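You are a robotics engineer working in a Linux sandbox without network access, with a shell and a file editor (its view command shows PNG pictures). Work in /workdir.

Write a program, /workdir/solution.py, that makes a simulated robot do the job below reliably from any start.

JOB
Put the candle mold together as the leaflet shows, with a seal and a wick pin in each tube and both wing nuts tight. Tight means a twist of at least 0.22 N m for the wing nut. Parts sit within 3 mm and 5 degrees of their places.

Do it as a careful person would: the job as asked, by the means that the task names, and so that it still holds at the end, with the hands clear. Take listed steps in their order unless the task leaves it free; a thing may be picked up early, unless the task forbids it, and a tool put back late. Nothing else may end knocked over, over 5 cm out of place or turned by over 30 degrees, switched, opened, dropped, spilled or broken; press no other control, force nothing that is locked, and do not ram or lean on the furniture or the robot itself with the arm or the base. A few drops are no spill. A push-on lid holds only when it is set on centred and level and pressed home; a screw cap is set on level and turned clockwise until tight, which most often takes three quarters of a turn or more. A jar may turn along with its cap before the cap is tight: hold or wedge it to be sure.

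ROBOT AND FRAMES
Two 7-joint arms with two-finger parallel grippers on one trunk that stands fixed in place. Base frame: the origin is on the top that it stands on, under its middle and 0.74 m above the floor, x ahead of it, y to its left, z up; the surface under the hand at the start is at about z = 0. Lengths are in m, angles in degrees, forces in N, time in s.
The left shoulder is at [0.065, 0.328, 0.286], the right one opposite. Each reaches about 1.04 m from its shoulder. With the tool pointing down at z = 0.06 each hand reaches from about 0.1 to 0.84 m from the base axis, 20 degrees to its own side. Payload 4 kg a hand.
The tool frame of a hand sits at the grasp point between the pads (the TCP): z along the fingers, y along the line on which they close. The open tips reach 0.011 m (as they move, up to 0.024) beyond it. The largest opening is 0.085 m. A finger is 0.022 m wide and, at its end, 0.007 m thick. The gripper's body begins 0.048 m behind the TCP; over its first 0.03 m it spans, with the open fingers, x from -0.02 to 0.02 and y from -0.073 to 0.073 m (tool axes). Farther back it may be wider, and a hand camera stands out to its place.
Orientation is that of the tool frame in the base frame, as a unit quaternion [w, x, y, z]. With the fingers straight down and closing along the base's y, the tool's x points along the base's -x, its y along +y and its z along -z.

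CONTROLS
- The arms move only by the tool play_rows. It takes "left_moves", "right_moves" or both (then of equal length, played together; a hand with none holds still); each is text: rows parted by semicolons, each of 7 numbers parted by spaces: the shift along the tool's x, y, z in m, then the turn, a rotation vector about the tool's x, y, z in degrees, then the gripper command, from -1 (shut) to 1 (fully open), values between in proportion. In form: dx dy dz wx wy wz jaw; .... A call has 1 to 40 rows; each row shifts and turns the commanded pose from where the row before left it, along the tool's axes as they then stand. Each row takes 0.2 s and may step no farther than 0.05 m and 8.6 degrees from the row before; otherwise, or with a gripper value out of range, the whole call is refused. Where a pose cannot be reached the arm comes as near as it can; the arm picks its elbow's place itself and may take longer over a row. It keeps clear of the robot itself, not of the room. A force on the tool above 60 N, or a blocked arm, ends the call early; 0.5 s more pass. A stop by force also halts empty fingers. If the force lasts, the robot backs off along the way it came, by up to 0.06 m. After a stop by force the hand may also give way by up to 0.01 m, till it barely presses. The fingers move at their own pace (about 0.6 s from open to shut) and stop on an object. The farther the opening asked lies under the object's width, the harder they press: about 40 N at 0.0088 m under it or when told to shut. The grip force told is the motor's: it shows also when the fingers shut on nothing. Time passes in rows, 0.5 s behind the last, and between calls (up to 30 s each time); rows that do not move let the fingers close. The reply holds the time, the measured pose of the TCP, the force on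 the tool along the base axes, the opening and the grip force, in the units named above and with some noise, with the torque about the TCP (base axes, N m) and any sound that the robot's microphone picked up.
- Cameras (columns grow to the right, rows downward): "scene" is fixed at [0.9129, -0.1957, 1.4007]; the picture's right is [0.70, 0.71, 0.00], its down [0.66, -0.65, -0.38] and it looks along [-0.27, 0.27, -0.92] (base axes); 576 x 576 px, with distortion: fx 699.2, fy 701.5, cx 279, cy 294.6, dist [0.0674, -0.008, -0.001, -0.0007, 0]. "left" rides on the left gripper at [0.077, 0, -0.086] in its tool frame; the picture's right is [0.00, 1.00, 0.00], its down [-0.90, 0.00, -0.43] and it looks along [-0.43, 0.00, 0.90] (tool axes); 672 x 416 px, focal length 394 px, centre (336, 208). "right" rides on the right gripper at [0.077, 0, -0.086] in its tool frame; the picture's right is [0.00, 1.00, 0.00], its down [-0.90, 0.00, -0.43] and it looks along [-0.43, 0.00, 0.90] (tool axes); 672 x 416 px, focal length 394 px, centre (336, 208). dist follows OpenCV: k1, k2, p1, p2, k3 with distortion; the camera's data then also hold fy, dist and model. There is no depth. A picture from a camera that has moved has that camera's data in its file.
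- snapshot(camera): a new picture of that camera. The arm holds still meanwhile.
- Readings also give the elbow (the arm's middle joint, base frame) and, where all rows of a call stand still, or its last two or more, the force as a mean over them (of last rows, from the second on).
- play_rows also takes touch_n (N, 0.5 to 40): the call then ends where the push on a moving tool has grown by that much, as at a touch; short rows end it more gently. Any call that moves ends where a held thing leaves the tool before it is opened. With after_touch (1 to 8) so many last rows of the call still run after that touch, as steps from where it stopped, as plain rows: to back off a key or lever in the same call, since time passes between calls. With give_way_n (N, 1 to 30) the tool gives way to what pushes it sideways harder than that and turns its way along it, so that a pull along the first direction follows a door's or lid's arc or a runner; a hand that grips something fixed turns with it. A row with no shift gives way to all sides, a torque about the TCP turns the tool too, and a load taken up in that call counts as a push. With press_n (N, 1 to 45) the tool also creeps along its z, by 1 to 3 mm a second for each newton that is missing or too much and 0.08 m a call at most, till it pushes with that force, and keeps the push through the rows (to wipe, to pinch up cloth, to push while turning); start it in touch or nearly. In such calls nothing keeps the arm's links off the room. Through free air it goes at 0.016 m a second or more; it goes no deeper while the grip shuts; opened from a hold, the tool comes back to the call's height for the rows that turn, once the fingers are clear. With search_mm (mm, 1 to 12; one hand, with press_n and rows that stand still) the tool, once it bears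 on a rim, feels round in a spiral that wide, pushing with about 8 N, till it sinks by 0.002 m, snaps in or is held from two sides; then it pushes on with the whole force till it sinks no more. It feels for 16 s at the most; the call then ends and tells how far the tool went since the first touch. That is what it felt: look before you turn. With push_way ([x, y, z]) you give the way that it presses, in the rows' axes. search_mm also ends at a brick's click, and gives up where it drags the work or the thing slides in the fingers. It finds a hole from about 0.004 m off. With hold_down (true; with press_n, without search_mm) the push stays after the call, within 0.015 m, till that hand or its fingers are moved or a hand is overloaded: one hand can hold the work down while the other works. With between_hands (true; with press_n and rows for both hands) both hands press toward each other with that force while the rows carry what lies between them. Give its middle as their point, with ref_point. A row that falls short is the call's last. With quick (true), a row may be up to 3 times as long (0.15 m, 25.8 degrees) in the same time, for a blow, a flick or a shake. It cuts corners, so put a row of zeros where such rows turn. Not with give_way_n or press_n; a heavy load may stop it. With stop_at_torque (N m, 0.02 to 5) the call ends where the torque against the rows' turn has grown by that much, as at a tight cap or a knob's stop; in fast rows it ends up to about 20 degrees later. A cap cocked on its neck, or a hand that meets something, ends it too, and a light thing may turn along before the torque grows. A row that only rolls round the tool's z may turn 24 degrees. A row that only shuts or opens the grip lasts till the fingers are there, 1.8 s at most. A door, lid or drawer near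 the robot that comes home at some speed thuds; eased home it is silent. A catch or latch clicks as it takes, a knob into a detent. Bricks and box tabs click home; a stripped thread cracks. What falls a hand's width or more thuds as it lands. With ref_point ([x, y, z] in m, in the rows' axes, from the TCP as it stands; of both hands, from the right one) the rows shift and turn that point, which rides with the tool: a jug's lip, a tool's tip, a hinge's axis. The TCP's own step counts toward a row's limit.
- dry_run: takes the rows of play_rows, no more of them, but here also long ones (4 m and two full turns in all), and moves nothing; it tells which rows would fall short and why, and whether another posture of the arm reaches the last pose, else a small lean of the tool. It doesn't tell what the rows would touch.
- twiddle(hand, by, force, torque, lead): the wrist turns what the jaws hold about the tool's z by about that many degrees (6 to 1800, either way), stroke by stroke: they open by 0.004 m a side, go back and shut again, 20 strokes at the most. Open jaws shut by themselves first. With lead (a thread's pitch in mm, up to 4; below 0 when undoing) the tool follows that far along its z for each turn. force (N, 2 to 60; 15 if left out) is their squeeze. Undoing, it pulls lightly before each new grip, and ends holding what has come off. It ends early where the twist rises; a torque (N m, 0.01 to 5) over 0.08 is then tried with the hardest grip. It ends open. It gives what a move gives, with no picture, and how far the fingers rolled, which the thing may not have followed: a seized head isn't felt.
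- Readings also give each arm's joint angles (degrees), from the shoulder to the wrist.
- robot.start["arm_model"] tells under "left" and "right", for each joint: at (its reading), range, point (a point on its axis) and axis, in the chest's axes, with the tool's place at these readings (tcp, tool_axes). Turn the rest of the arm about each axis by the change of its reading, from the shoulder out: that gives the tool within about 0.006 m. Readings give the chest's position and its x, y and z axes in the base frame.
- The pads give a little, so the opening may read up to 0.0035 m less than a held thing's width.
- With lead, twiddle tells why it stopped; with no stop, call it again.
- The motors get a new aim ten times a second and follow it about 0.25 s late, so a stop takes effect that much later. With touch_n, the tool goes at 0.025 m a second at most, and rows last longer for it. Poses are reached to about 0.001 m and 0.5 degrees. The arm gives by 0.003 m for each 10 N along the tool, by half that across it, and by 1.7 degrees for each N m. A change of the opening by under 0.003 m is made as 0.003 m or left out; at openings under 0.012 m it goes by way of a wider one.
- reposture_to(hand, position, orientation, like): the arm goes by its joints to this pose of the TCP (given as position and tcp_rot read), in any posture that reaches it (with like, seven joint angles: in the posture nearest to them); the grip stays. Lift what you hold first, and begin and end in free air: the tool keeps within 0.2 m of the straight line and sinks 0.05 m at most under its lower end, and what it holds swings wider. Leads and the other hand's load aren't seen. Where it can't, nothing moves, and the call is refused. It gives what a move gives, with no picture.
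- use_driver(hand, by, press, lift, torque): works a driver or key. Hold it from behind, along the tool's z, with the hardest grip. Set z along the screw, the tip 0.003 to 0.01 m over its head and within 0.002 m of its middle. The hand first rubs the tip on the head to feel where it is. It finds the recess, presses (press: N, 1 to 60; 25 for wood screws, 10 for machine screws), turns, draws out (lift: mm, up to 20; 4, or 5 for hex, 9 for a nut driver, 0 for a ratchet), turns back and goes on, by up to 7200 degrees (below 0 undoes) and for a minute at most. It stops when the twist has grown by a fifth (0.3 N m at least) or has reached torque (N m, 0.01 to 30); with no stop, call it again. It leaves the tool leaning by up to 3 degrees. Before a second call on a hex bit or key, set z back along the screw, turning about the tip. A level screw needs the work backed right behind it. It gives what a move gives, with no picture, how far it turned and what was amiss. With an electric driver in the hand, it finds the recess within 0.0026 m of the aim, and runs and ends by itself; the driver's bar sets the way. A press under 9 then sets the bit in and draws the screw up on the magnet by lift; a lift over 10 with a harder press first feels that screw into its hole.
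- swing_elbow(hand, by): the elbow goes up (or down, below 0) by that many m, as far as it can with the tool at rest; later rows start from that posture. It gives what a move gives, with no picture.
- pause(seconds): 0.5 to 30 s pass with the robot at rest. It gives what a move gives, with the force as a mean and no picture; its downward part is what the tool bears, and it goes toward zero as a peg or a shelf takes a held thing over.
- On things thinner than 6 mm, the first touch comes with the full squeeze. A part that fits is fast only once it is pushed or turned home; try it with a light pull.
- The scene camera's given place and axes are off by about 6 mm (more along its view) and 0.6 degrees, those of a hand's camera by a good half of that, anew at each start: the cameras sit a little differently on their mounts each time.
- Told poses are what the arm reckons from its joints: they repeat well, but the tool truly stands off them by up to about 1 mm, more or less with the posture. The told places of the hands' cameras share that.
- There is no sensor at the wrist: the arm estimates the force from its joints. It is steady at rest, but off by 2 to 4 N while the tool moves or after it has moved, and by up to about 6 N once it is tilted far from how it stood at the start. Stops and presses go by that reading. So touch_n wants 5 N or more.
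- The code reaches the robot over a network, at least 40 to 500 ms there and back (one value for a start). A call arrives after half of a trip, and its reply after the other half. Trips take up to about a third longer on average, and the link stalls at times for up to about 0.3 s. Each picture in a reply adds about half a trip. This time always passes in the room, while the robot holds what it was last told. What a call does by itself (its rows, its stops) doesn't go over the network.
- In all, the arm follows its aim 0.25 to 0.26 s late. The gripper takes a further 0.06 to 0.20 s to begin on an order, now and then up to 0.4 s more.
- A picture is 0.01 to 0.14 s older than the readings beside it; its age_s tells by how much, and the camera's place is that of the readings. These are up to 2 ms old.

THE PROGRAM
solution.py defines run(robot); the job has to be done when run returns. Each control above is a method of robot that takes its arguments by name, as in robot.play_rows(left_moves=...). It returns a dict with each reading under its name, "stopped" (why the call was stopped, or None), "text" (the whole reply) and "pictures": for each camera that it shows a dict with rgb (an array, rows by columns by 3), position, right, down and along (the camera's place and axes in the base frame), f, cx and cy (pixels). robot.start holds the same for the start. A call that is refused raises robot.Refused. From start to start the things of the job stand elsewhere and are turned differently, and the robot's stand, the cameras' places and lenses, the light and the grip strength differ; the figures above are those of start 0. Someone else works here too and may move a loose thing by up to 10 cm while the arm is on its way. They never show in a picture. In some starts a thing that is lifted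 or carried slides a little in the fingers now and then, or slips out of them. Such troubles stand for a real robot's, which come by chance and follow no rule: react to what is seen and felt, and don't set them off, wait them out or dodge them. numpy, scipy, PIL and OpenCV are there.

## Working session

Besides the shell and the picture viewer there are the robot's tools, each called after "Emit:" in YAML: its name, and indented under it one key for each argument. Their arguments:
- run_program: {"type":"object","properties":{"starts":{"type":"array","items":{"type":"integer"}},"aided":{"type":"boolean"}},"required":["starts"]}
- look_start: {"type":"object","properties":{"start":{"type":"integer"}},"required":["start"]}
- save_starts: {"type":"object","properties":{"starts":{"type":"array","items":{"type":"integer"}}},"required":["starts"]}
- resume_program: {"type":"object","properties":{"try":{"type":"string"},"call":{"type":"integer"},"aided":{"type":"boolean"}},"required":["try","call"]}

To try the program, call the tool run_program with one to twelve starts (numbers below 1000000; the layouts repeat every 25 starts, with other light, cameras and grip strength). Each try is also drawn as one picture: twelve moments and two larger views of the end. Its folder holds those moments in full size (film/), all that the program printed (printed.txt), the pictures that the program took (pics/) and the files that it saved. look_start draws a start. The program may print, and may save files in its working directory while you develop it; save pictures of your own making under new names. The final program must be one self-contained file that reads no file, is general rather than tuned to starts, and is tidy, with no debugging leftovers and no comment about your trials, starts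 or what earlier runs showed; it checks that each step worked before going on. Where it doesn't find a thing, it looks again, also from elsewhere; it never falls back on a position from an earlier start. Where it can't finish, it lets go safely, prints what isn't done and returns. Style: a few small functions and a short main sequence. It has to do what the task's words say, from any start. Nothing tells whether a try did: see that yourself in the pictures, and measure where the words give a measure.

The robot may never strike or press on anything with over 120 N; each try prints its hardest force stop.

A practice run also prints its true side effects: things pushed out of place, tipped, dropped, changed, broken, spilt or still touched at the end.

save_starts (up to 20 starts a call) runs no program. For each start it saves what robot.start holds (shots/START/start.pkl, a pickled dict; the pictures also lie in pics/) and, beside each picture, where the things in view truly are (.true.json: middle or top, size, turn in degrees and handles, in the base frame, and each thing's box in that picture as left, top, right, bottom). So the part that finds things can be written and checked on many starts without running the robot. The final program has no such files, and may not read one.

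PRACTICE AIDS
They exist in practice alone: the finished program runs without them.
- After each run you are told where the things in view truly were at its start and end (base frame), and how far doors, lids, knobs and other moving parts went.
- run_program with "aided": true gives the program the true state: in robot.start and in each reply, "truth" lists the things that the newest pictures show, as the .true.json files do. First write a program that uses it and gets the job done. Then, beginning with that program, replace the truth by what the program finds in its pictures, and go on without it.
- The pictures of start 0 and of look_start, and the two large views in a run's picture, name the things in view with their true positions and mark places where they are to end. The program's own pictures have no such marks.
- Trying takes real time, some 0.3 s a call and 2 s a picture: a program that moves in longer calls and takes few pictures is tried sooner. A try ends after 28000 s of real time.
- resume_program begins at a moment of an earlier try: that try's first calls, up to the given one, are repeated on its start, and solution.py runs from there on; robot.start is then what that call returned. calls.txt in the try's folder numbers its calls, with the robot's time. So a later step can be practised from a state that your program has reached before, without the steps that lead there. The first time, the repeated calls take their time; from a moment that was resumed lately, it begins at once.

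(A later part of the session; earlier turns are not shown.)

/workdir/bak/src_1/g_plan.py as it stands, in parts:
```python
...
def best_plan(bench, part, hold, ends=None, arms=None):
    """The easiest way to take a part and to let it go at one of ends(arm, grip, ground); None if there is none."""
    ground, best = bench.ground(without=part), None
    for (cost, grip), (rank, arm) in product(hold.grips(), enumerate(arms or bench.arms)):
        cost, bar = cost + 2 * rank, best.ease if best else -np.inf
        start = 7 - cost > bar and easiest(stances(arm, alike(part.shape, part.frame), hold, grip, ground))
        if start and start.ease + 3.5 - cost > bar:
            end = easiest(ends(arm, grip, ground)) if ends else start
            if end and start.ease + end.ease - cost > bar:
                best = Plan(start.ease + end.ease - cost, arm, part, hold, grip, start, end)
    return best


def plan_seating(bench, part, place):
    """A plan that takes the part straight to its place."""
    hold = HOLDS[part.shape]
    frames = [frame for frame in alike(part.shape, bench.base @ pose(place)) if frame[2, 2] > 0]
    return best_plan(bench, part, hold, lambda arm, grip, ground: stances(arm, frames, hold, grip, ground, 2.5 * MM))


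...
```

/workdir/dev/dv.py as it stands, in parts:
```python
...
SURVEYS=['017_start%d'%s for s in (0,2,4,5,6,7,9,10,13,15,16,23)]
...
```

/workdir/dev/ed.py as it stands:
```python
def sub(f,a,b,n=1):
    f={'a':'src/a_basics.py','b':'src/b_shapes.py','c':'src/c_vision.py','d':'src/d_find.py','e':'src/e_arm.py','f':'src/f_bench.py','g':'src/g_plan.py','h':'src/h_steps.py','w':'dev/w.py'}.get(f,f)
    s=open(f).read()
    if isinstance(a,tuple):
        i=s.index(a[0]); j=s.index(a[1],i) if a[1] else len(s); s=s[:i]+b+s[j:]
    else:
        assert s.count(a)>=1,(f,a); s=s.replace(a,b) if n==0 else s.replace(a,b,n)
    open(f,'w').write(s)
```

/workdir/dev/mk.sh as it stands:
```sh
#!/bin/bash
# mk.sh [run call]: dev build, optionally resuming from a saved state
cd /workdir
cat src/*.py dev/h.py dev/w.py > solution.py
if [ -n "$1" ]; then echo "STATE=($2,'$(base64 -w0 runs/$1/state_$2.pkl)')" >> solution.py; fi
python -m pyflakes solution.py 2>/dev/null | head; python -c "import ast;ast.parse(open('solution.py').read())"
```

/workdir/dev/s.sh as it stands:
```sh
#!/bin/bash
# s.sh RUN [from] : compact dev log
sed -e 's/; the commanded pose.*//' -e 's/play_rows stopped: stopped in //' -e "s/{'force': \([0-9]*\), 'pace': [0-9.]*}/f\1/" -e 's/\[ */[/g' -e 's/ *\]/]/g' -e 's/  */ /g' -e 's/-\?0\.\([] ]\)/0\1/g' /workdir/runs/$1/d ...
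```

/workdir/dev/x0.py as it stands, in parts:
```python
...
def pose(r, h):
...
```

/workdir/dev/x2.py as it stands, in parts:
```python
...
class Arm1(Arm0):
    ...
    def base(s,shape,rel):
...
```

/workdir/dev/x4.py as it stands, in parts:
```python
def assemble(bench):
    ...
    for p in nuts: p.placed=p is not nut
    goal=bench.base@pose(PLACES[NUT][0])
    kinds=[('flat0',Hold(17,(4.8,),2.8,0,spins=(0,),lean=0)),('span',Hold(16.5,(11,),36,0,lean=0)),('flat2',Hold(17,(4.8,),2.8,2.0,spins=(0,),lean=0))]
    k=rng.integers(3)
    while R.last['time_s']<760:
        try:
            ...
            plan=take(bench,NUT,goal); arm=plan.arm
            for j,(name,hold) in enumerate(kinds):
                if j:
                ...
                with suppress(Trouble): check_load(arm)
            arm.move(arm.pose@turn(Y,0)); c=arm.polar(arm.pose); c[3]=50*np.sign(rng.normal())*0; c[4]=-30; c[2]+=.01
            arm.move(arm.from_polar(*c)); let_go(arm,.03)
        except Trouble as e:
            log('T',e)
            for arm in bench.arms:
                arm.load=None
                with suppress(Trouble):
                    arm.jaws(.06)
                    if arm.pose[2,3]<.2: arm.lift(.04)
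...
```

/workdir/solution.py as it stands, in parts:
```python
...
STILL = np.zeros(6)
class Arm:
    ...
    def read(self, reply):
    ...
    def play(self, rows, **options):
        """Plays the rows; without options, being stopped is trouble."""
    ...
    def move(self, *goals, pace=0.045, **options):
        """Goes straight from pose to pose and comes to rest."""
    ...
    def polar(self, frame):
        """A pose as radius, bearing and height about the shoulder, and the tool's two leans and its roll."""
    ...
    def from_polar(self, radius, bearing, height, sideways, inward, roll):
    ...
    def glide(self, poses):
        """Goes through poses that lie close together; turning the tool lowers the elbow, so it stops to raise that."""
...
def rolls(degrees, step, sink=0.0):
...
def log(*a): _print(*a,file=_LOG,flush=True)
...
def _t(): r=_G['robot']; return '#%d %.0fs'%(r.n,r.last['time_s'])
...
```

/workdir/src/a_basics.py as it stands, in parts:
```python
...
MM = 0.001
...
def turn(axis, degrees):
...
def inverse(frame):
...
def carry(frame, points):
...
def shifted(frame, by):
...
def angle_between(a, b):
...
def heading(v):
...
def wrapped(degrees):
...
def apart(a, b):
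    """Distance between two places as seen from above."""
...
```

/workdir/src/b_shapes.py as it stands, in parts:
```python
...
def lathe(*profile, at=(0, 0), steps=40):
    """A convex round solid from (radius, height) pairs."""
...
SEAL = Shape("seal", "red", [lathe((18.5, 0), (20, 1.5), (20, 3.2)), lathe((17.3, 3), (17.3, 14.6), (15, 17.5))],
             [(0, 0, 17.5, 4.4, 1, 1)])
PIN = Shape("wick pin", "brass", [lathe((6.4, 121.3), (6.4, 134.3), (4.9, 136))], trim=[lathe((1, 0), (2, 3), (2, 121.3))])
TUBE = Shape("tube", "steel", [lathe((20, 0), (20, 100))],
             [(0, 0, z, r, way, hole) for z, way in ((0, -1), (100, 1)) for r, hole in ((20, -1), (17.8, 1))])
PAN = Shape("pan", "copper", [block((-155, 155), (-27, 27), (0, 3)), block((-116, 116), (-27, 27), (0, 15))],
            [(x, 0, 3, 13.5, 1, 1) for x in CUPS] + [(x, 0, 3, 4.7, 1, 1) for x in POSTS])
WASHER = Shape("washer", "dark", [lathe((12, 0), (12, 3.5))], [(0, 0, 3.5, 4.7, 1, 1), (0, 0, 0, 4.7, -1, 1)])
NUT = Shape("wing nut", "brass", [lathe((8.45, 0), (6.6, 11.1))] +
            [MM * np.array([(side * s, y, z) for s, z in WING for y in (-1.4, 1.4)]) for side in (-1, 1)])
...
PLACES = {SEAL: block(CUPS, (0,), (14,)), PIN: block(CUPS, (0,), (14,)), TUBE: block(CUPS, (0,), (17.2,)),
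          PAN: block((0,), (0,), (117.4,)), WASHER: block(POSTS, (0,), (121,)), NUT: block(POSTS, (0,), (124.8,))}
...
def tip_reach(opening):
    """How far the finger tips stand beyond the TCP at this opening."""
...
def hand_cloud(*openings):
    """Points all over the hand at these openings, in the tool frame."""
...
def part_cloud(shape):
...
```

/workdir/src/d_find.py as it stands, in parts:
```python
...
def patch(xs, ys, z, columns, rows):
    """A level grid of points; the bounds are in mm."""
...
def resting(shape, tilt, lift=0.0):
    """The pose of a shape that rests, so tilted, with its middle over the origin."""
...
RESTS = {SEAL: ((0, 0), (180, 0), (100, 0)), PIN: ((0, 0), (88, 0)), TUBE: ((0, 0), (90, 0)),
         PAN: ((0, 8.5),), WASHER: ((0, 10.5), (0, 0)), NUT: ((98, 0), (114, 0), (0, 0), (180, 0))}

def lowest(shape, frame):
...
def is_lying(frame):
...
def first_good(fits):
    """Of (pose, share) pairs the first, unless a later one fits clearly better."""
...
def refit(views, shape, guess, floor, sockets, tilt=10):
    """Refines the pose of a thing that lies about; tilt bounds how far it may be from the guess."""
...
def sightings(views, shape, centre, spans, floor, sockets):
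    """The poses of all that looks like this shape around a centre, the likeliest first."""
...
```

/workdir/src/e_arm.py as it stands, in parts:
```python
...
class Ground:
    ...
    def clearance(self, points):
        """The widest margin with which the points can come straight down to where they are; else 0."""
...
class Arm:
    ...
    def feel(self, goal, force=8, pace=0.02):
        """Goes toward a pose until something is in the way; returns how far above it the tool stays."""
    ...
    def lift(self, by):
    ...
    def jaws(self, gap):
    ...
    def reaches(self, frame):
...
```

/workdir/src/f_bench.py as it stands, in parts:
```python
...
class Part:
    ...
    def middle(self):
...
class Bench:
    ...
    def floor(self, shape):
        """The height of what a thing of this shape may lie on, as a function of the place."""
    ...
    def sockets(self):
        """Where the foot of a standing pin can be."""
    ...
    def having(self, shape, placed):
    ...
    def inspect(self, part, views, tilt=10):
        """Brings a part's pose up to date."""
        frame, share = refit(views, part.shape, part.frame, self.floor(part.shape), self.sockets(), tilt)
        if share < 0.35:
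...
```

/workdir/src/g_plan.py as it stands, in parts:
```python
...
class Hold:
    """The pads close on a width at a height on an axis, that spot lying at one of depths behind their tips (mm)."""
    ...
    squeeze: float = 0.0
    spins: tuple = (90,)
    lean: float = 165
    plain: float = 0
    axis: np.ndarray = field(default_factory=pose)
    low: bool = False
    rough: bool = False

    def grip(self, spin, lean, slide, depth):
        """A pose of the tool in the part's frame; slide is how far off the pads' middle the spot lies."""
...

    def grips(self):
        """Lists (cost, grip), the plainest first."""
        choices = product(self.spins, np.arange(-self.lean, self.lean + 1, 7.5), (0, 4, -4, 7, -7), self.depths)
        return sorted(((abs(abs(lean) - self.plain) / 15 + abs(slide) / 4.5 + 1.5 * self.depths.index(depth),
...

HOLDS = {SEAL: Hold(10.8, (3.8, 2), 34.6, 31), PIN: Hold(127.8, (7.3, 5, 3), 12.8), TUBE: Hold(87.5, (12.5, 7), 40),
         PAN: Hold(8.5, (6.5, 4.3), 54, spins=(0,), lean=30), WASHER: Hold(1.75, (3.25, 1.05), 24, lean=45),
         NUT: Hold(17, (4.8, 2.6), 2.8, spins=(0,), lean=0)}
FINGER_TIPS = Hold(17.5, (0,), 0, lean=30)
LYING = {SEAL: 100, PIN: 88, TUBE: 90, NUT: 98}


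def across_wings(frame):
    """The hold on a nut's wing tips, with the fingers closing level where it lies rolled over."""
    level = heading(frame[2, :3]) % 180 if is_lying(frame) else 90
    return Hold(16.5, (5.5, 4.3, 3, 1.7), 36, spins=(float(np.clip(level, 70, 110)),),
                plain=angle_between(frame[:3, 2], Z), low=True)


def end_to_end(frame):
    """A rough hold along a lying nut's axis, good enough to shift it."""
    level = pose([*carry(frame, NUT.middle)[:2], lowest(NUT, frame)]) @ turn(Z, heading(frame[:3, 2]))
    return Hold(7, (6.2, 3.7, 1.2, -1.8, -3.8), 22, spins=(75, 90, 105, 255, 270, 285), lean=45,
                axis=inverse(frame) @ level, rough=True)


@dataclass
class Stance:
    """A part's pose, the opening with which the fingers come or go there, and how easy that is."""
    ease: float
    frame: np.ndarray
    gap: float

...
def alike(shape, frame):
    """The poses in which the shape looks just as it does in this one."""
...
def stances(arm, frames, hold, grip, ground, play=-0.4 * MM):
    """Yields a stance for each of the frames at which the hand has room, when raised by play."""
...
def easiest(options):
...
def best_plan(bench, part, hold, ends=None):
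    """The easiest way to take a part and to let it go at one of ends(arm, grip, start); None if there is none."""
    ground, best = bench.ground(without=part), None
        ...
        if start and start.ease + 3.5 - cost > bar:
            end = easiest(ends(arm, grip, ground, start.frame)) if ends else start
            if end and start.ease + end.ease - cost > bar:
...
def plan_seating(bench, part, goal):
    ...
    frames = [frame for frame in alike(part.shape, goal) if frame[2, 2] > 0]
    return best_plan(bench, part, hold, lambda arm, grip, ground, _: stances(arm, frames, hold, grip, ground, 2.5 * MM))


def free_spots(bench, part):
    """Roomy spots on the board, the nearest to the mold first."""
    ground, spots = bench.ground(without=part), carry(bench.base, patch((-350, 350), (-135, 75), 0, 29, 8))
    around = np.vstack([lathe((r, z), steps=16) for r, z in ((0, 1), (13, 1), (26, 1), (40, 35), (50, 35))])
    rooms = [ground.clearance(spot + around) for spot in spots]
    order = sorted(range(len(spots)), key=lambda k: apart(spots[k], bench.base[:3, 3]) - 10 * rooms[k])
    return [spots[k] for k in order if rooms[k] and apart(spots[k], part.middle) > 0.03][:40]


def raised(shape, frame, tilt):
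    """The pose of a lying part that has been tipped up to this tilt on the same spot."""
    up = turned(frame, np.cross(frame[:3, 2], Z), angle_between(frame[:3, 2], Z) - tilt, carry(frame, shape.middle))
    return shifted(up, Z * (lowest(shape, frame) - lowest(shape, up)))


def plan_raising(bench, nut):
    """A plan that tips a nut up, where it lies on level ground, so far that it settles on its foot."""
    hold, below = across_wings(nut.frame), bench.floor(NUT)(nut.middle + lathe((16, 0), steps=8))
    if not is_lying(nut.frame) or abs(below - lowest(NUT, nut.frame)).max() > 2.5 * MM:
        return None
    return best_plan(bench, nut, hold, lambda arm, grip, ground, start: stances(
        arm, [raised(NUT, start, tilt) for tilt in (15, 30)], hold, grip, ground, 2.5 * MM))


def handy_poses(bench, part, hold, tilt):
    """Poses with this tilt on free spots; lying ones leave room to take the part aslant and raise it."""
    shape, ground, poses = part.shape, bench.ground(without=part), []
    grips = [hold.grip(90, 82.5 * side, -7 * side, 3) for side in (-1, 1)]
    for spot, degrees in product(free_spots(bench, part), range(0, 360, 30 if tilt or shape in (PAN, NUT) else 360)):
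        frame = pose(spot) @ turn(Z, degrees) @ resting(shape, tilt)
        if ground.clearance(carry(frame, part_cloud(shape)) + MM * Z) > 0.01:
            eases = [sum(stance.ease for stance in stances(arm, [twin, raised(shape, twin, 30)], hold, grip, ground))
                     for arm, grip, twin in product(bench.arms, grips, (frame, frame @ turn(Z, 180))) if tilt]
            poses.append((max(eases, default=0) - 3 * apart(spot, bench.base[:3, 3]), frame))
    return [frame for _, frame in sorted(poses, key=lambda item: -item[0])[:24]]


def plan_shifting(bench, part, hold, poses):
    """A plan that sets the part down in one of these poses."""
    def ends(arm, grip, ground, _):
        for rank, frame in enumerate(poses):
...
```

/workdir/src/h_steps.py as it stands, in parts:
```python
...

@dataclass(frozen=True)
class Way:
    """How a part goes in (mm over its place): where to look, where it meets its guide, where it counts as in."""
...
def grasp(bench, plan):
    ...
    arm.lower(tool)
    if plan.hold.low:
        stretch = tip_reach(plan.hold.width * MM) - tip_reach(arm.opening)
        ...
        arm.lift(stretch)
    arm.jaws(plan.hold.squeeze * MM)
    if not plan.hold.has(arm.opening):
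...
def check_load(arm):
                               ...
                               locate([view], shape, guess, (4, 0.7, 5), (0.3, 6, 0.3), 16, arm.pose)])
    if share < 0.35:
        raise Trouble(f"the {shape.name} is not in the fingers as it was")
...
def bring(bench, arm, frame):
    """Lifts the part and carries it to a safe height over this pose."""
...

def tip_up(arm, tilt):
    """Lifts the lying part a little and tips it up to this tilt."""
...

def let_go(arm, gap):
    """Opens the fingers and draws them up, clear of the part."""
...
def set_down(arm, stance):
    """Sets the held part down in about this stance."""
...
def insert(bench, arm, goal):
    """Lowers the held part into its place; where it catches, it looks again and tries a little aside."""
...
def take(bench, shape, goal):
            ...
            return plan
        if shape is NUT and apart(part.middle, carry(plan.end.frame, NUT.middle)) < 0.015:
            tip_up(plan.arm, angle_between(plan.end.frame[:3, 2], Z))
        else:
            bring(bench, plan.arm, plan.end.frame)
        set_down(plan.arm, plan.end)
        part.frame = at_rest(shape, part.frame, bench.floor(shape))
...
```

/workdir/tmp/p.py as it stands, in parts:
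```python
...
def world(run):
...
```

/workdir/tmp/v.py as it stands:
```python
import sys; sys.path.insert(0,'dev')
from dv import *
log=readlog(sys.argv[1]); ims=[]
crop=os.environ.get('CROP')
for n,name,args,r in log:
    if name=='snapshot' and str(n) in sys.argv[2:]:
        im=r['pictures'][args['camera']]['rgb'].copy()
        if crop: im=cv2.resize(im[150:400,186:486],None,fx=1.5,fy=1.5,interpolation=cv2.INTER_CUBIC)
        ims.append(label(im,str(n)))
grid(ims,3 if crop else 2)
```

View /workdir/tmp/o.png

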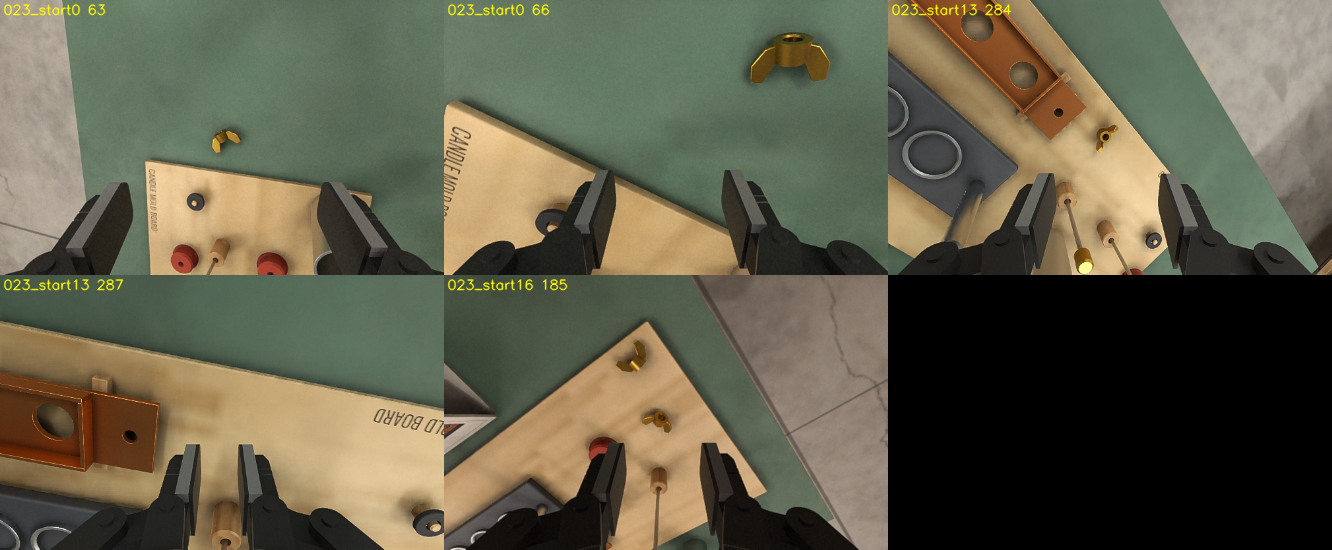

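```bash
cd /workdir && PYTHONPATH=dev python - <<'E'
from ed import sub
sub('g',("    spins: tuple = (90,)","    def grip("),'''    spins: tuple = (90,)
    leans: tuple = (0, 165)
    axis: np.ndarray = field(default_factory=pose)
    rough: bool = False

''')
sub('g',("        choices = product(","    def has"),'''        leans = [lean for lean in np.arange(-165, 166, 7.5) if self.leans[0] <= abs(lean) <= self.leans[1]]
        choices = product(self.spins, leans, (0, 4, -4, 7, -7), self.depths)
        return sorted(((abs(lean) / 15 + abs(slide) / 4.5 + 1.5 * self.depths.index(depth),
                        self.grip(spin, lean, slide, depth)) for spin, lean, slide, depth in choices), key=lambda item: item[0])

''')
sub('g',("HOLDS = ","@dataclass\nclass Stance"),'''HOLDS = {SEAL: Hold(10.8, (3.8, 2), 34.6, 31), PIN: Hold(127.8, (7.3, 5, 3), 12.8), TUBE: Hold(87.5, (12.5, 7), 40),
         PAN: Hold(8.5, (6.5, 4.3), 54, spins=(0,), leans=(0, 30)), WASHER: Hold(1.75, (3.25, 1.05), 24, leans=(0, 45)),
         NUT: Hold(17, (4.8, 2.6), 2.8, spins=(0,), leans=(0, 0))}
FINGER_TIPS = Hold(17.5, (0,), 0, leans=(0, 30))
LYING = {SEAL: 100, PIN: 88, TUBE: 90}


def under(nut, height):
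    """A level frame, given in the nut's, on the ground under a point of its axis and with y along the wings."""
    spot = [*carry(nut.frame, Z * height * MM)[:2], lowest(NUT, nut.frame)]
    return inverse(nut.frame) @ pose(spot) @ turn(Z, heading(nut.frame[:3, 0]) + 90)


def across_wings(nut):
    """The hold on a nut's wing tips; on a lying nut it is aslant, so that the hand can tip it up."""
    if not is_lying(nut.frame):
        return Hold(16.5, (11, 5), 36, leans=(0, 45))
    return Hold(4, (1.3, -0.5), 36, spins=(0, 180), leans=(15, 30), axis=under(nut, 16.5))


def end_to_end(nut):
    """A rough hold along a lying nut's axis, good enough to shift it."""
    return Hold(7, (6.2, 3.7, 1.2, -1.8, -3.8), 22, spins=(90, 270, 75, 105, 255, 285), leans=(0, 45),
                axis=under(nut, 11), rough=True)


''')
sub('g',("def free_spots",None),'''def free_spots(bench, part):
    """Roomy spots on the board, the best first."""
    ground, spots = bench.ground(without=part), carry(bench.base, patch((-350, 350), (-135, 75), 0, 29, 8))
    around = lathe((0, 1), (13, 1), (26, 1), (40, 35), (50, 35), steps=16)
    spots = [spot for spot in spots if ground.clearance(spot + around) and apart(spot, part.middle) > 0.03]
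    return sorted(spots, key=lambda spot: apart(spot, bench.base[:3, 3]) - 10 * ground.clearance(spot + around)
                  - 10 * ground.clearance(spot + lathe((80, 50))))[:30]


def tipped(shape, frame, tilt):
    """The pose of a lying shape after it has been tipped to this tilt and set down over the origin."""
    axis = frame[:3, 2]
    frame = turn(np.cross(axis, Z), angle_between(axis, Z) - tilt) @ pose(axes=frame[:3, :3]) @ pose(-shape.middle)
    return shifted(frame, -Z * lowest(shape, frame))


def on_free_spots(bench, part, rests, step=30):
    """Lists (cost, pose) for these poses over the origin, moved to the free spots and turned in steps."""
    ground, cloud = bench.ground(without=part), part_cloud(part.shape)
    choices = product(enumerate(free_spots(bench, part)), enumerate(rests), range(0, 360, step))
    poses = [(rank / 12 + k / 2, pose(spot) @ turn(Z, degrees) @ rest) for (rank, spot), (k, rest), degrees in choices]
    return [(cost, frame) for cost, frame in poses if ground.clearance(carry(frame, cloud) + MM * Z) > 0.005]


def plan_shifting(bench, part, hold, poses):
    """A plan that sets the part down in one of these (cost, pose)."""
    def ends(arm, grip, ground):
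        best = -np.inf
        for cost, frame in sorted(poses, key=lambda item: item[0]):
            if best < 3 - cost:
                for stance in stances(arm, alike(part.shape, frame), hold, grip, ground, 1.5 * MM):
                    best = max(best, stance.ease - cost)
                    yield Stance(stance.ease - cost, stance.frame, stance.gap)

    return best_plan(bench, part, hold, ends)


def plan_standing(bench, part):
    """A plan that stands the part up; a lying nut is tipped up so far that it settles on its foot."""
    shape = part.shape
    hold = across_wings(part) if shape is NUT else HOLDS[shape]
    if shape is NUT and is_lying(part.frame):
        rests = [tipped(NUT, part.frame, tilt) for tilt in (30, 37)]
    else:
        rests = [] if shape is PIN else [resting(shape, 0)]
    return plan_shifting(bench, part, hold, on_free_spots(bench, part, rests, 30 if shape in (PAN, NUT) else 360))


def plan_laying(bench, part):
    """A plan that lays the part where there is room to take it aslant."""
    shape, hold = part.shape, HOLDS[part.shape]
    if shape is NUT:
        return plan_shifting(bench, part, end_to_end(part), on_free_spots(bench, part, [resting(NUT, 98)], 90))
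    if shape not in LYING:
        return None
    ground, poses = bench.ground(without=part), []
    for cost, frame in on_free_spots(bench, part, [resting(shape, LYING[shape])], 45):
        handy = easiest(stance for arm, side in product(bench.arms, (-1, 1)) for stance in stances(
            arm, [frame, frame @ turn(Z, 180)], hold, hold.grip(90, 45 * side, -7 * side, 3), ground))
        if handy:
            poses.append((cost + 3 - handy.ease, frame))
    return plan_shifting(bench, part, hold, poses)
''')
sub('g',"ends(arm, grip, ground, start.frame)","ends(arm, grip, ground)")
sub('g',"ends(arm, grip, start)","ends(arm, grip, ground)")
sub('g',"lambda arm, grip, ground, _: stances(arm, frames","lambda arm, grip, ground: stances(arm, frames")
sub('h',("def tip_up","def let_go"),"")
sub('h',("        if shape is NUT and apart(part.middle","        set_down(plan.arm"),"        bring(bench, plan.arm, plan.end.frame)\n")
sub('h',("    if plan.hold.low:","    arm.jaws(plan.hold.squeeze"),'''    if carry(tool, hand_cloud(plan.hold.width * MM))[:, 2].min() < bench.floor(part.shape)(part.middle) + 3.5 * MM:
        stretch = tip_reach(plan.hold.width * MM) - tip_reach(arm.opening)
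        arm.feel(shifted(tool, -Z * (stretch + 6 * MM)), force=6, pace=0.001)
        arm.lift(max(stretch - 1.5 * MM, 0))
''')
sub('f',("        frame, share = refit(views, part.shape, part.frame","        if share < 0.35"),'''        shape, floor, sockets = part.shape, self.floor(part.shape), self.sockets()
        guesses = [part.frame]
        if len(views) > 1:
            guesses += sightings(views, shape, pose([*part.middle[:2], 0]), (0.02, 0.02), floor, sockets)[:1]
        frame, share = first_good([refit(views, shape, guess, floor, sockets, tilt) for guess in guesses])
''')
sub('d',"NUT: ((98, 0), (114, 0), (0, 0), (180, 0))","NUT: ((98, 0), (114, 0), (0, 0))")
E
dev/mk.sh; time python tmp/p.py | grep -v "^  \(seal\|wick\|pan\|washer\)" | grep -v "tube     | l | l | l | \(l\|NONE(0)\)$"
```

```text
017_start0
  wing nut | DOWN29 s-0/d1.3 l e4.0 (2.6/16 2.4/16) a83 lean 15>53 | l | DOWN98R s7/d-1.8 l e-4.9 (0.6/16 1.5/8) a116 lean 15>24 | DOWN29 s-4/d1.3 l e4.0 (3.4/16 2.5/16) a83 lean 15>53 | l
 10s
017_start2
  wing nut | DOWN98R l | DOWN29 s4/d1.3 l e4.0 (3.3/16 2.6/16) a83 lean 15>53 | l | DOWN98R s-4/d3.7 l e3.0 (3.4/16 3.5/16) a103 lean 22>12 | DOWN29 s4/d1.3 l e4.0 (3.3/16 2.6/16) a83 lean 15>53 | l
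 9s
017_start4
  tube     | l | l | l | DOWN0 s0/d12.5 r e0.6 (2.7/16 2.9/16) a45 lean 45>45 | l
  wing nut | DOWN98R s-0/d-1.8 l e1.0 (3.3/16 3.2/16) a117 lean 15>24 | DOWN29 s-4/d1.3 l e3.8 (3.3/16 2.4/16) a83 lean 15>53 | l | DOWN98R s-0/d-3.8 l e0.7 (3.4/16 3.2/16) a88 lean 0>24 | DOWN29 s-4/d1.3 l e3.7 (3.3/16 2.3/16) a83 lean 15>53 | l
 26s
017_start5
  tube     | l | l | s0/d12.5 l e4.3 (3.4/16 2.4/16) a22 lean 22>22 | s-7/d12.5 l e0.7 (2.7/16 2.1/16) a38 lean 54>38
  wing nut | DOWN98R s0/d3.7 l e4.4 (3.5/16 3.3/16) a102 lean 15>15 | DOWN29 s4/d1.3 l e4.1 (3.4/16 2.6/16) a83 lean 15>53 | l | DOWN98R s-0/d1.2 l e4.2 (3.8/16 3.4/16) a115 lean 0>17 | DOWN29 s4/d1.3 l e4.0 (3.3/16 2.6/16) a83 lean 15>53 | l
 34s
017_start6
  tube     | l | l | l | s0/d12.5 l e1.1 (0.9/16 2.2/16) a30 lean 56>30
  wing nut | DOWN98R l | DOWN29 s4/d1.3 l e4.0 (3.3/16 2.6/16) a83 lean 15>53 | l | DOWN98R s-0/d1.2 l e4.1 (3.6/16 3.5/16) a114 lean 0>16 | DOWN29 s4/d1.3 l e4.0 (3.3/16 2.6/16) a83 lean 15>53 | l
 21s
017_start7
  tube     | l | l | l | s0/d12.5 l e3.7 (2.7/16 2.5/16) a22 lean 22>23
  wing nut | DOWN98R s0/d3.7 l e3.6 (3.4/16 3.2/16) a99 lean 22>24 | DOWN29 s-4/d1.3 l e3.7 (3.3/16 2.3/16) a83 lean 15>53 | l | DOWN98R s-4/d3.7 l e2.4 (2.5/16 3.3/16) a94 lean 15>18 | DOWN29 s4/d1.3 l e4.1 (3.4/16 2.6/16) a83 lean 15>53 | l
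 15s
017_start9
  wing nut | DOWN36 s7/d1.3 l e0.3 (1.4/16 2.0/16) a92 lean 22>55 | l | DOWN36 s7/d1.3 r e-0.1 (3.0/16 2.0/16) a96 lean 22>59 | l
 12s
017_start10
  wing nut | DOWN37 s7/d1.3 l e1.7 (2.7/16 2.0/16) a91 lean 22>54 | l | DOWN98R l | DOWN29 s4/d1.3 l e3.9 (3.3/16 2.5/16) a83 lean 15>53 | l
 8s
017_start13
  wing nut | DOWN30 s4/d1.3 l e3.7 (3.1/16 2.5/16) a83 lean 15>53 | l | DOWN98R l | DOWN29 s4/d1.3 l e3.8 (3.2/16 2.5/16) a83 lean 15>53 | l
 10s
017_start15
  wing nut | DOWN36 s-0/d1.3 l e4.3 (3.2/16 2.0/16) a93 lean 15>56 | l | DOWN37 s-4/d1.3 l e2.9 (2.7/16 2.1/16) a84 lean 15>47 | l
 8s
017_start16
  tube     | l | l | l | s0/d12.5 r e4.8 (3.8/16 3.0/16) a0 lean 0>0
  wing nut | DOWN29 s4/d1.3 r e1.2 (2.6/16 2.5/16) a85 lean 15>55 | l | DOWN98R l | DOWN29 s4/d1.3 l e4.0 (3.4/16 2.5/16) a83 lean 15>53 | l
 11s
017_start23
  wing nut | DOWN29 s-4/d-0.5 l e-0.2 (1.4/16 2.8/16) a67 lean 30>37 | l | DOWN98R s-0/d-3.8 l e0.8 (3.5/16 3.3/16) a93 lean 0>18 | DOWN29 s4/d1.3 l e4.0 (3.3/16 2.6/16) a83 lean 15>53 | l
 10s
real	1m36.274s
user	2m52.683s
sys	0m0.997s
```

```bash
cd /workdir && PYTHONPATH=dev python - <<'E'
from ed import sub
sub('g',"    leans: tuple = (0, 165)\n","    leans: tuple = (0, 165)\n    slides: tuple = (0, 4, -4, 7, -7)\n")
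sub('g',"leans, (0, 4, -4, 7, -7), self.depths","leans, self.slides, self.depths")
sub('g',"leans=(15, 30), axis","leans=(15, 30), slides=(6.5, -6.5), axis")
E
cat > tmp/q.py <<'E'
import sys; sys.path.insert(0,'tmp')
from p import *
for run in SURVEYS:
    b=world(run)
    for shape,places in PLACES.items():
        if shape is not NUT:
            for p,pl in zip(b.having(shape,False),places): p.frame=b.base@pose(pl); p.placed=True
    for nut in b.having(NUT,False):
        hold=across_wings(nut); g=b.ground(without=nut); arm=b.arms[0]; out=[]
        for side in (-1,1):
          for lean in (15,22.5,30):
            for spin in (0,180):
                grip=hold.grip(spin,lean*side,6.5*side,-.5); T=nut.frame@grip
                if T[:3,2]@(nut.frame[:3,2]*(1,1,0))<0: out.append('%d:%d/%d'%(lean,arm.reaches(T),g.clearance(carry(T,hand_cloud(.036,.044)))*1000))
        print(run[4:],np.round(carry(inverse(b.base),nut.middle)*1000),'tilt %.0f low %.1f r %.2f hd %.0f'%(angle_between(nut.frame[:3,2],Z),lowest(NUT,nut.frame)*1000,apart(nut.middle,arm.shoulder),wrapped(heading(nut.frame[:3,2])-heading(nut.middle-arm.shoulder))),*out)
E
python tmp/q.py
```

```text
start0 [-443.  -59.   -1.] tilt 98 low 1.3 r 0.57 hd 151 15:0/14 22:0/14 30:0/14 15:1/14 22:0/14 30:0/14
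start0 [290. -21.   6.] tilt 113 low 9.0 r 0.65 hd -48 15:1/8 22:0/4 30:0/2 15:1/8 22:0/4 30:0/4
start2 [-455.  -14.   -1.] tilt 101 low 1.6 r 0.52 hd -136 15:1/8 22:1/0 30:0/0 15:1/8 22:1/0 30:0/0
start2 [397. -36.   8.] tilt 97 low 9.9 r 0.78 hd -79 15:0/24 22:0/24 30:0/24 15:0/24 22:0/24 30:0/24
start4 [354. -46.   6.] tilt 114 low 8.3 r 0.74 hd 27 15:0/2 22:0/0 30:0/0 15:0/0 22:0/0 30:0/0
start4 [-406.  -42.   -0.] tilt 88 low -0.7 r 0.54 hd -178 15:0/0 22:0/0 30:0/0 15:1/0 22:0/0 30:0/0
start5 [-324.   75.    7.] tilt 115 low 9.2 r 0.41 hd -93 15:1/4 22:1/0 30:1/0 15:1/4 22:1/0 30:1/0
start5 [ 245. -217.   -2.] tilt 98 low 0.0 r 0.76 hd 71 15:0/14 22:0/8 30:0/4 15:0/14 22:0/8 30:0/4
start6 [355. 104.   6.] tilt 114 low 9.0 r 0.62 hd -40 15:1/24 22:0/24 30:0/24 15:1/24 22:0/24 30:0/24
start6 [-422.   18.   -1.] tilt 101 low 1.3 r 0.47 hd -149 15:0/0 22:0/0 30:0/0 15:0/0 22:0/0 30:0/0
start7 [-425.   51.   -1.] tilt 94 low 0.4 r 0.46 hd 41 15:1/0 22:1/0 30:1/0 15:1/0 22:0/0 30:0/0
start7 [ 343. -215.   -1.] tilt 100 low 1.2 r 0.81 hd 96 15:0/14 22:0/14 30:0/14 15:0/14 22:0/14 30:0/14
start9 [-345.   40.    7.] tilt 119 low 9.6 r 0.66 hd 169 15:0/24 22:0/24 30:0/24 15:1/24 22:1/24 30:0/24
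start9 [211.   0.   7.] tilt 114 low 10.4 r 0.41 hd 52 15:1/8 22:1/4 30:1/2 15:1/8 22:1/4 30:1/2
start10 [ 372. -152.    6.] tilt 114 low 9.0 r 0.73 hd 139 15:1/24 22:1/24 30:1/24 15:1/24 22:1/24 30:1/24
start10 [-425.   37.   -2.] tilt 98 low 0.0 r 0.57 hd 34 15:1/0 22:1/0 30:1/0 15:1/0 22:1/0 30:1/0
start13 [-327. -149.    7.] tilt 98 low 9.2 r 0.61 hd -93 15:1/24 22:1/24 30:1/24 15:1/24 22:1/24 30:1/24
start13 [257. -88.   7.] tilt 113 low 9.5 r 0.64 hd -38 15:1/8 22:0/8 30:0/14 15:1/8 22:0/8 30:0/14
start15 [ 439. -104.   -1.] tilt 99 low 0.8 r 0.74 hd -166 15:0/14 22:0/14 30:0/8 15:1/14 22:1/14 30:1/8
start15 [-292. -133.    7.] tilt 108 low 9.7 r 0.58 hd 64 15:1/24 22:1/24 30:1/24 15:1/24 22:1/24 30:1/24
start16 [365.  87.   6.] tilt 97 low 8.3 r 0.41 hd 162 15:0/24 22:0/24 30:0/24 15:0/24 22:0/24 30:0/24
start16 [-448.  -17.   -1.] tilt 100 low 1.3 r 0.76 hd 88 15:0/14 22:0/14 30:0/8 15:0/14 22:0/14 30:0/8
start23 [-409. -123.   -1.] tilt 93 low -0.5 r 0.61 hd -152 15:0/0 22:0/0 30:0/0 15:1/0 22:1/0 30:0/0
start23 [ 406. -167.   -2.] tilt 97 low -0.3 r 0.86 hd -168 15:0/4 22:0/4 30:0/4 15:0/4 22:0/4 30:1/4
```

```bash
cd /workdir && PYTHONPATH=dev python - <<'E'
from ed import sub
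sub('g',("def across_wings","def end_to_end"),'''def across_wings(nut, aslant=True):
    """The hold on a nut's wing tips; held aslant, a lying nut can be tipped up."""
    if not is_lying(nut.frame):
        return Hold(16.5, (11, 5), 36, leans=(0, 45))
    leans, slides = ((15, 30), (6.5, -6.5)) if aslant else ((0, 0), (0, 4, -4, 7, -7))
    return Hold(4, (1.3, -0.5), 36, spins=(0, 180), leans=leans, slides=slides, axis=under(nut, 16.5))


''')
sub('g',"        return plan_shifting(bench, part, end_to_end(part), on_free_spots(bench, part, [resting(NUT, 98)], 90))\n",'''        poses = on_free_spots(bench, part, [tipped(NUT, part.frame, angle_between(part.frame[:3, 2], Z))], 90)
        return easiest(plan_shifting(bench, part, hold, poses) for hold in (across_wings(part, False), end_to_end(part)))
''')
E
python - <<'E'
s=open('/workdir/dev/x4.py').read()
i=s.index("            for j,(name,hold)"); j=s.index("            arm.move(arm.pose@turn(Y,0))")
s=s[:i]+"            log(_t(),'WATCH standing'); arm.lift(.03); arm.play(rolls(rng.uniform(-60,60),20)+[STILL])\n"+s[j:]
s=s.replace("c[4]=-30; c[2]+=.01","c[3]=48*np.sign(rng.normal())").replace("arm.move(arm.from_polar(*c))","arm.glide([arm.from_polar(*u) for u in np.linspace(arm.polar(arm.pose),c,8)[1:]])")
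s=s.replace("        except Trouble as e:\n            log('T',e)","        except Trouble as e:\n            log('T',e)\n            if 'no loose' in str(e):\n                nuts.remove(nut); nut.placed=True\n                if not nuts: break\n                nut=nuts[0]; nut.placed=False")
open('/workdir/dev/x4.py','w').write(s)
E
python tmp/p.py 017_start{0,2,4,7,23,6} | grep "wing"; dev/mk.sh; cat dev/x4.py >> solution.py
```

```text
  wing nut | DOWN36 s-6/d1.3 l e3.0 (3.4/16 2.1/16) a83 lean 15>46 | l | DOWN113 l | DOWN113 l | DOWN113 l | DOWN113 l
  wing nut | DOWN100R l | DOWN37 s-6/d1.3 l e2.4 (2.7/16 2.1/16) a83 lean 15>46 | l | DOWN96R s-4/d3.7 l e2.8 (3.4/16 3.3/16) a103 lean 22>22 | DOWN29 s6/d1.3 l e3.4 (3.3/16 2.5/16) a83 lean 15>53 | l
  wing nut | DOWN114R s-4/d3.7 l e3.4 (3.3/16 3.5/16) a117 lean 15>15 | DOWN113R l | DOWN37 s7/d1.3 l e2.1 (3.1/16 2.0/16) a92 lean 22>55 | l | DOWN87R s-0/d-3.8 l e1.1 (3.4/16 3.6/16) a88 lean 0>0 | DOWN36 s-7/d1.3 l e3.0 (3.4/16 2.1/16) a83 lean 15>46 | l
  wing nut | DOWN100R s0/d3.7 l e3.7 (3.4/16 3.3/16) a99 lean 22>22 | DOWN36 s-6/d1.3 l e2.9 (3.2/16 2.1/16) a83 lean 15>46 | l | DOWN94R s0/d3.7 l e3.1 (2.5/16 3.1/16) a94 lean 15>15 | DOWN30 s6/d1.3 l e3.6 (3.5/16 2.5/16) a83 lean 15>53 | l
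  wing nut | DOWN29 s-7/d-0.5 l e-0.7 (1.4/16 2.8/16) a67 lean 30>37 | l | DOWN92R s-0/d-3.8 l e1.0 (3.6/16 3.4/16) a93 lean 0>0 | DOWN37 s-6/d1.3 l e3.2 (3.5/16 2.1/16) a83 lean 15>46 | l
  wing nut | DOWN113 l | DOWN36 s6/d1.3 r e0.1 (3.1/16 2.0/16) a91 lean 22>54 | l | DOWN101R l | DOWN37 s-7/d1.3 l e3.2 (3.5/16 2.2/16) a83 lean 15>46 | l
```

```bash
cd /workdir && PYTHONPATH=dev python - <<'E'
from ed import sub
sub('g',"FINGER_TIPS = ","WING_TIPS = Hold(16.5, (11, 5), 36, leans=(0, 45))\nFINGER_TIPS = ")
sub('g',"        return Hold(16.5, (11, 5), 36, leans=(0, 45))\n","        return WING_TIPS\n")
sub('g',("def plan_laying",None),'''def plan_laying(bench, part):
    """A plan that lays the part where there is room to take it aslant."""
    shape, ground, poses = part.shape, bench.ground(without=part), []
    if shape is NUT and is_lying(part.frame):
        rest, holds, later = tipped(NUT, part.frame, 97), [across_wings(part, aslant=False), end_to_end(part)], WING_TIPS
    elif shape in LYING:
        rest, holds, later = resting(shape, LYING[shape]), [HOLDS[shape]], HOLDS[shape]
    else:
        return None
    for cost, frame in on_free_spots(bench, part, [rest]):
        handy = easiest(stance for side in (-1, 1) for stance in stances(
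            bench.arms[0], [frame, frame @ turn(Z, 180)], later, later.grip(90, 52.5 * side, -7 * side, 0), ground, 8 * MM))
        if handy:
            poses.append((cost + 3 - handy.ease, frame))
    return easiest(plan_shifting(bench, part, hold, poses) for hold in holds)
''')
E
python tmp/p.py 017_start{0,2,4,7,23,6} | grep -A1 "wing"; dev/mk.sh; cat dev/x4.py >> solution.py
```

```text
  wing nut | DOWN36 s-6/d1.3 l e3.0 (3.4/16 2.1/16) a83 lean 15>46 | l | DOWN97 l | DOWN29 s6/d1.3 l e3.1 (3.0/16 2.5/16) a83 lean 15>53 | l
 9s
--
  wing nut | DOWN97R l | DOWN29 s6/d1.3 l e3.1 (2.9/16 2.6/16) a83 lean 15>53 | l | DOWN97R s-4/d3.7 l e2.4 (3.3/16 3.0/16) a91 lean 22>23 | DOWN29 s6/d1.3 l e3.3 (3.2/16 2.5/16) a83 lean 15>53 | l
 10s
--
  wing nut | DOWN97R s-0/d-1.8 l e0.8 (3.3/16 3.0/16) a117 lean 15>25 | DOWN29 s6/d1.3 l e3.3 (3.1/16 2.6/16) a83 lean 15>53 | l | DOWN97R s0/d-3.8 l e0.7 (3.4/16 3.3/16) a88 lean 0>9 | DOWN29 s7/d1.3 l e3.0 (2.9/16 2.5/16) a83 lean 15>53 | l
 25s
--
  wing nut | DOWN97R s0/d3.7 l e2.9 (3.4/16 2.5/16) a99 lean 22>23 | DOWN29 s6/d1.3 l e3.1 (3.0/16 2.5/16) a83 lean 15>53 | l | DOWN97R s-0/d3.7 l e2.8 (2.1/16 3.2/16) a94 lean 15>15 | DOWN29 s6/d1.3 l e3.2 (3.1/16 2.5/16) a83 lean 15>53 | l
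 15s
--
  wing nut | DOWN29 s-7/d-0.5 l e-0.7 (1.4/16 2.8/16) a67 lean 30>37 | l | DOWN97R s-0/d-3.8 l e1.0 (3.6/16 3.4/16) a93 lean 0>4 | DOWN36 s-6/d1.3 l e3.0 (3.3/16 2.1/16) a83 lean 15>46 | l
 10s
--
  wing nut | DOWN97 l | DOWN29 s6/d1.3 l e3.1 (3.0/16 2.6/16) a83 lean 15>53 | l | DOWN97R l | DOWN29 s7/d1.3 l e3.1 (3.0/16 2.5/16) a83 lean 15>53 | l
 14s
```

```bash
cd /workdir && dev/s.sh 020_start0 | sed -n '1,24p'; python tmp/v.py 020_start0 $(dev/s.sh 020_start0 | grep check_load | head -4 | sed 's/#\([0-9]*\).*/\1/')
```

```text
#212 414s ===== 11 new wick pin
#212 414s choose wick pin direct l e7.5 (3.8/16 3.8/16) a0 lean 1>0 roll 7>6 at [0.686 0.33 0.077]
#216 419s inspect n2 None 0.07 moved d [0 0 0] r [0 0.2 0] err [0.1 0.3 -0.3] tilt 1.4/1
#216 419s choose wick pin direct l e7.5 (3.7/16 3.8/16) a0 lean 1>0 roll 7>6 at [0.686 0.33 0.077]
#219 423s inspect n1 None 0.04 moved d [0 0 0] r [0.3 0.1 0] err [-0.2 0.1 -0.3] tilt 1.2/1
#222 428s grasp width 12.7 tool err d [0.1 0 0.4] r [-0.1 -0.1 0.3]
#225 432s check_load [0.9, 0.9] w 12.7 grip d [0.3 0.2 0.3] r [0 0 0] err [-1. 0.1 -0.6] tilt 0.3/1
#227 438s check_load [0.93, 0.94] w 12.7 grip d [0.1 -0.1 -0.2] r [0 0 0] err [-0.9 0.9 -0.4] tilt 0.3/1
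#227 438s offset_of_mold [1.3 -0.4 0] 0.79
#231 446s feel f6 above 2.0 xy [-0.1 -0.2] F [0 2.3 2.2] touch
#234 448s fit_in_place wick pin n1 0.36 d [0 0 0] err [-3.2 1.4 -0.4] tilt 2.9/4
#238 453s fit_in_place wick pin n2 0.70 d [0 0 0] err [-0.5 0.9 -0.5] tilt 4.0/4
#238 453s ===== 12 new wick pin
#238 453s choose wick pin direct l e6.6 (3.7/16 3.6/16) a7 lean 8>7 roll 2>15 at [0.734 0.392 0.077]
#242 459s inspect n2 [0.93, 0.94] 0.09 moved d [0 0 0] r [0 0.2 0] err [-0.3 0.7 -0.3] tilt 1.1/1
#245 463s inspect n1 [0.93, 0.94] 0.07 moved d [0 0 0] r [0.2 0 0] err [-0.5 0.7 -0.3] tilt 1.3/1
#248 467s grasp width 12.7 tool err d [0.1 -0.3 0] r [0 0.5 0.1]
#251 472s check_load [0.84, 0.91] w 12.7 grip d [1.1 0.4 0.2] r [0 -0.3 0] err [0.2 0.3 -0.1] tilt 0.2/0
#253 478s check_load [0.92, 0.92] w 12.7 grip d [0.1 0.1 -0.2] r [0 0 0] err [0.3 0.8 -0.5] tilt 0.1/0
#253 478s offset_of_mold [1.4 0.4 0] 0.75
#257 485s feel f6 above 2.2 xy [0 -0.1] F [0.1 0.8 3.4] 
#260 488s fit_in_place wick pin n1 0.62 d [0 0 0] err [-0.8 0.4 -0.4] tilt 3.7/4
#260 488s ===== 13 new tube
#260 488s choose tube direct l e6.5 (3.8/16 2.7/16) a0 lean 0>0 roll -2>-55 at [0.226 -0.064 0.059]
```

View /workdir/tmp/o.png

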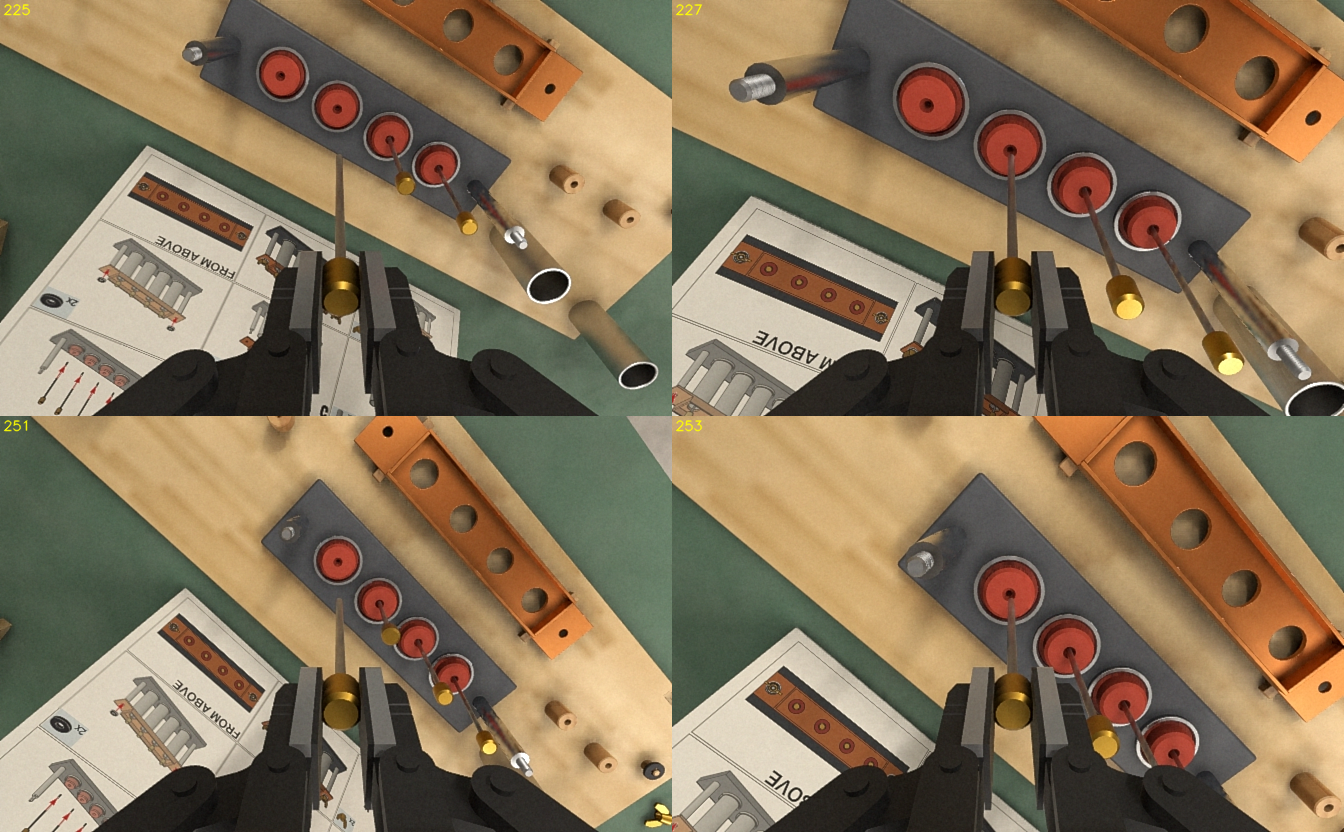

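```bash
cd /workdir && sed -i 's/LIMIT=3/LIMIT=7/' dev/w.py && dev/mk.sh
```

```text
(no output)
```

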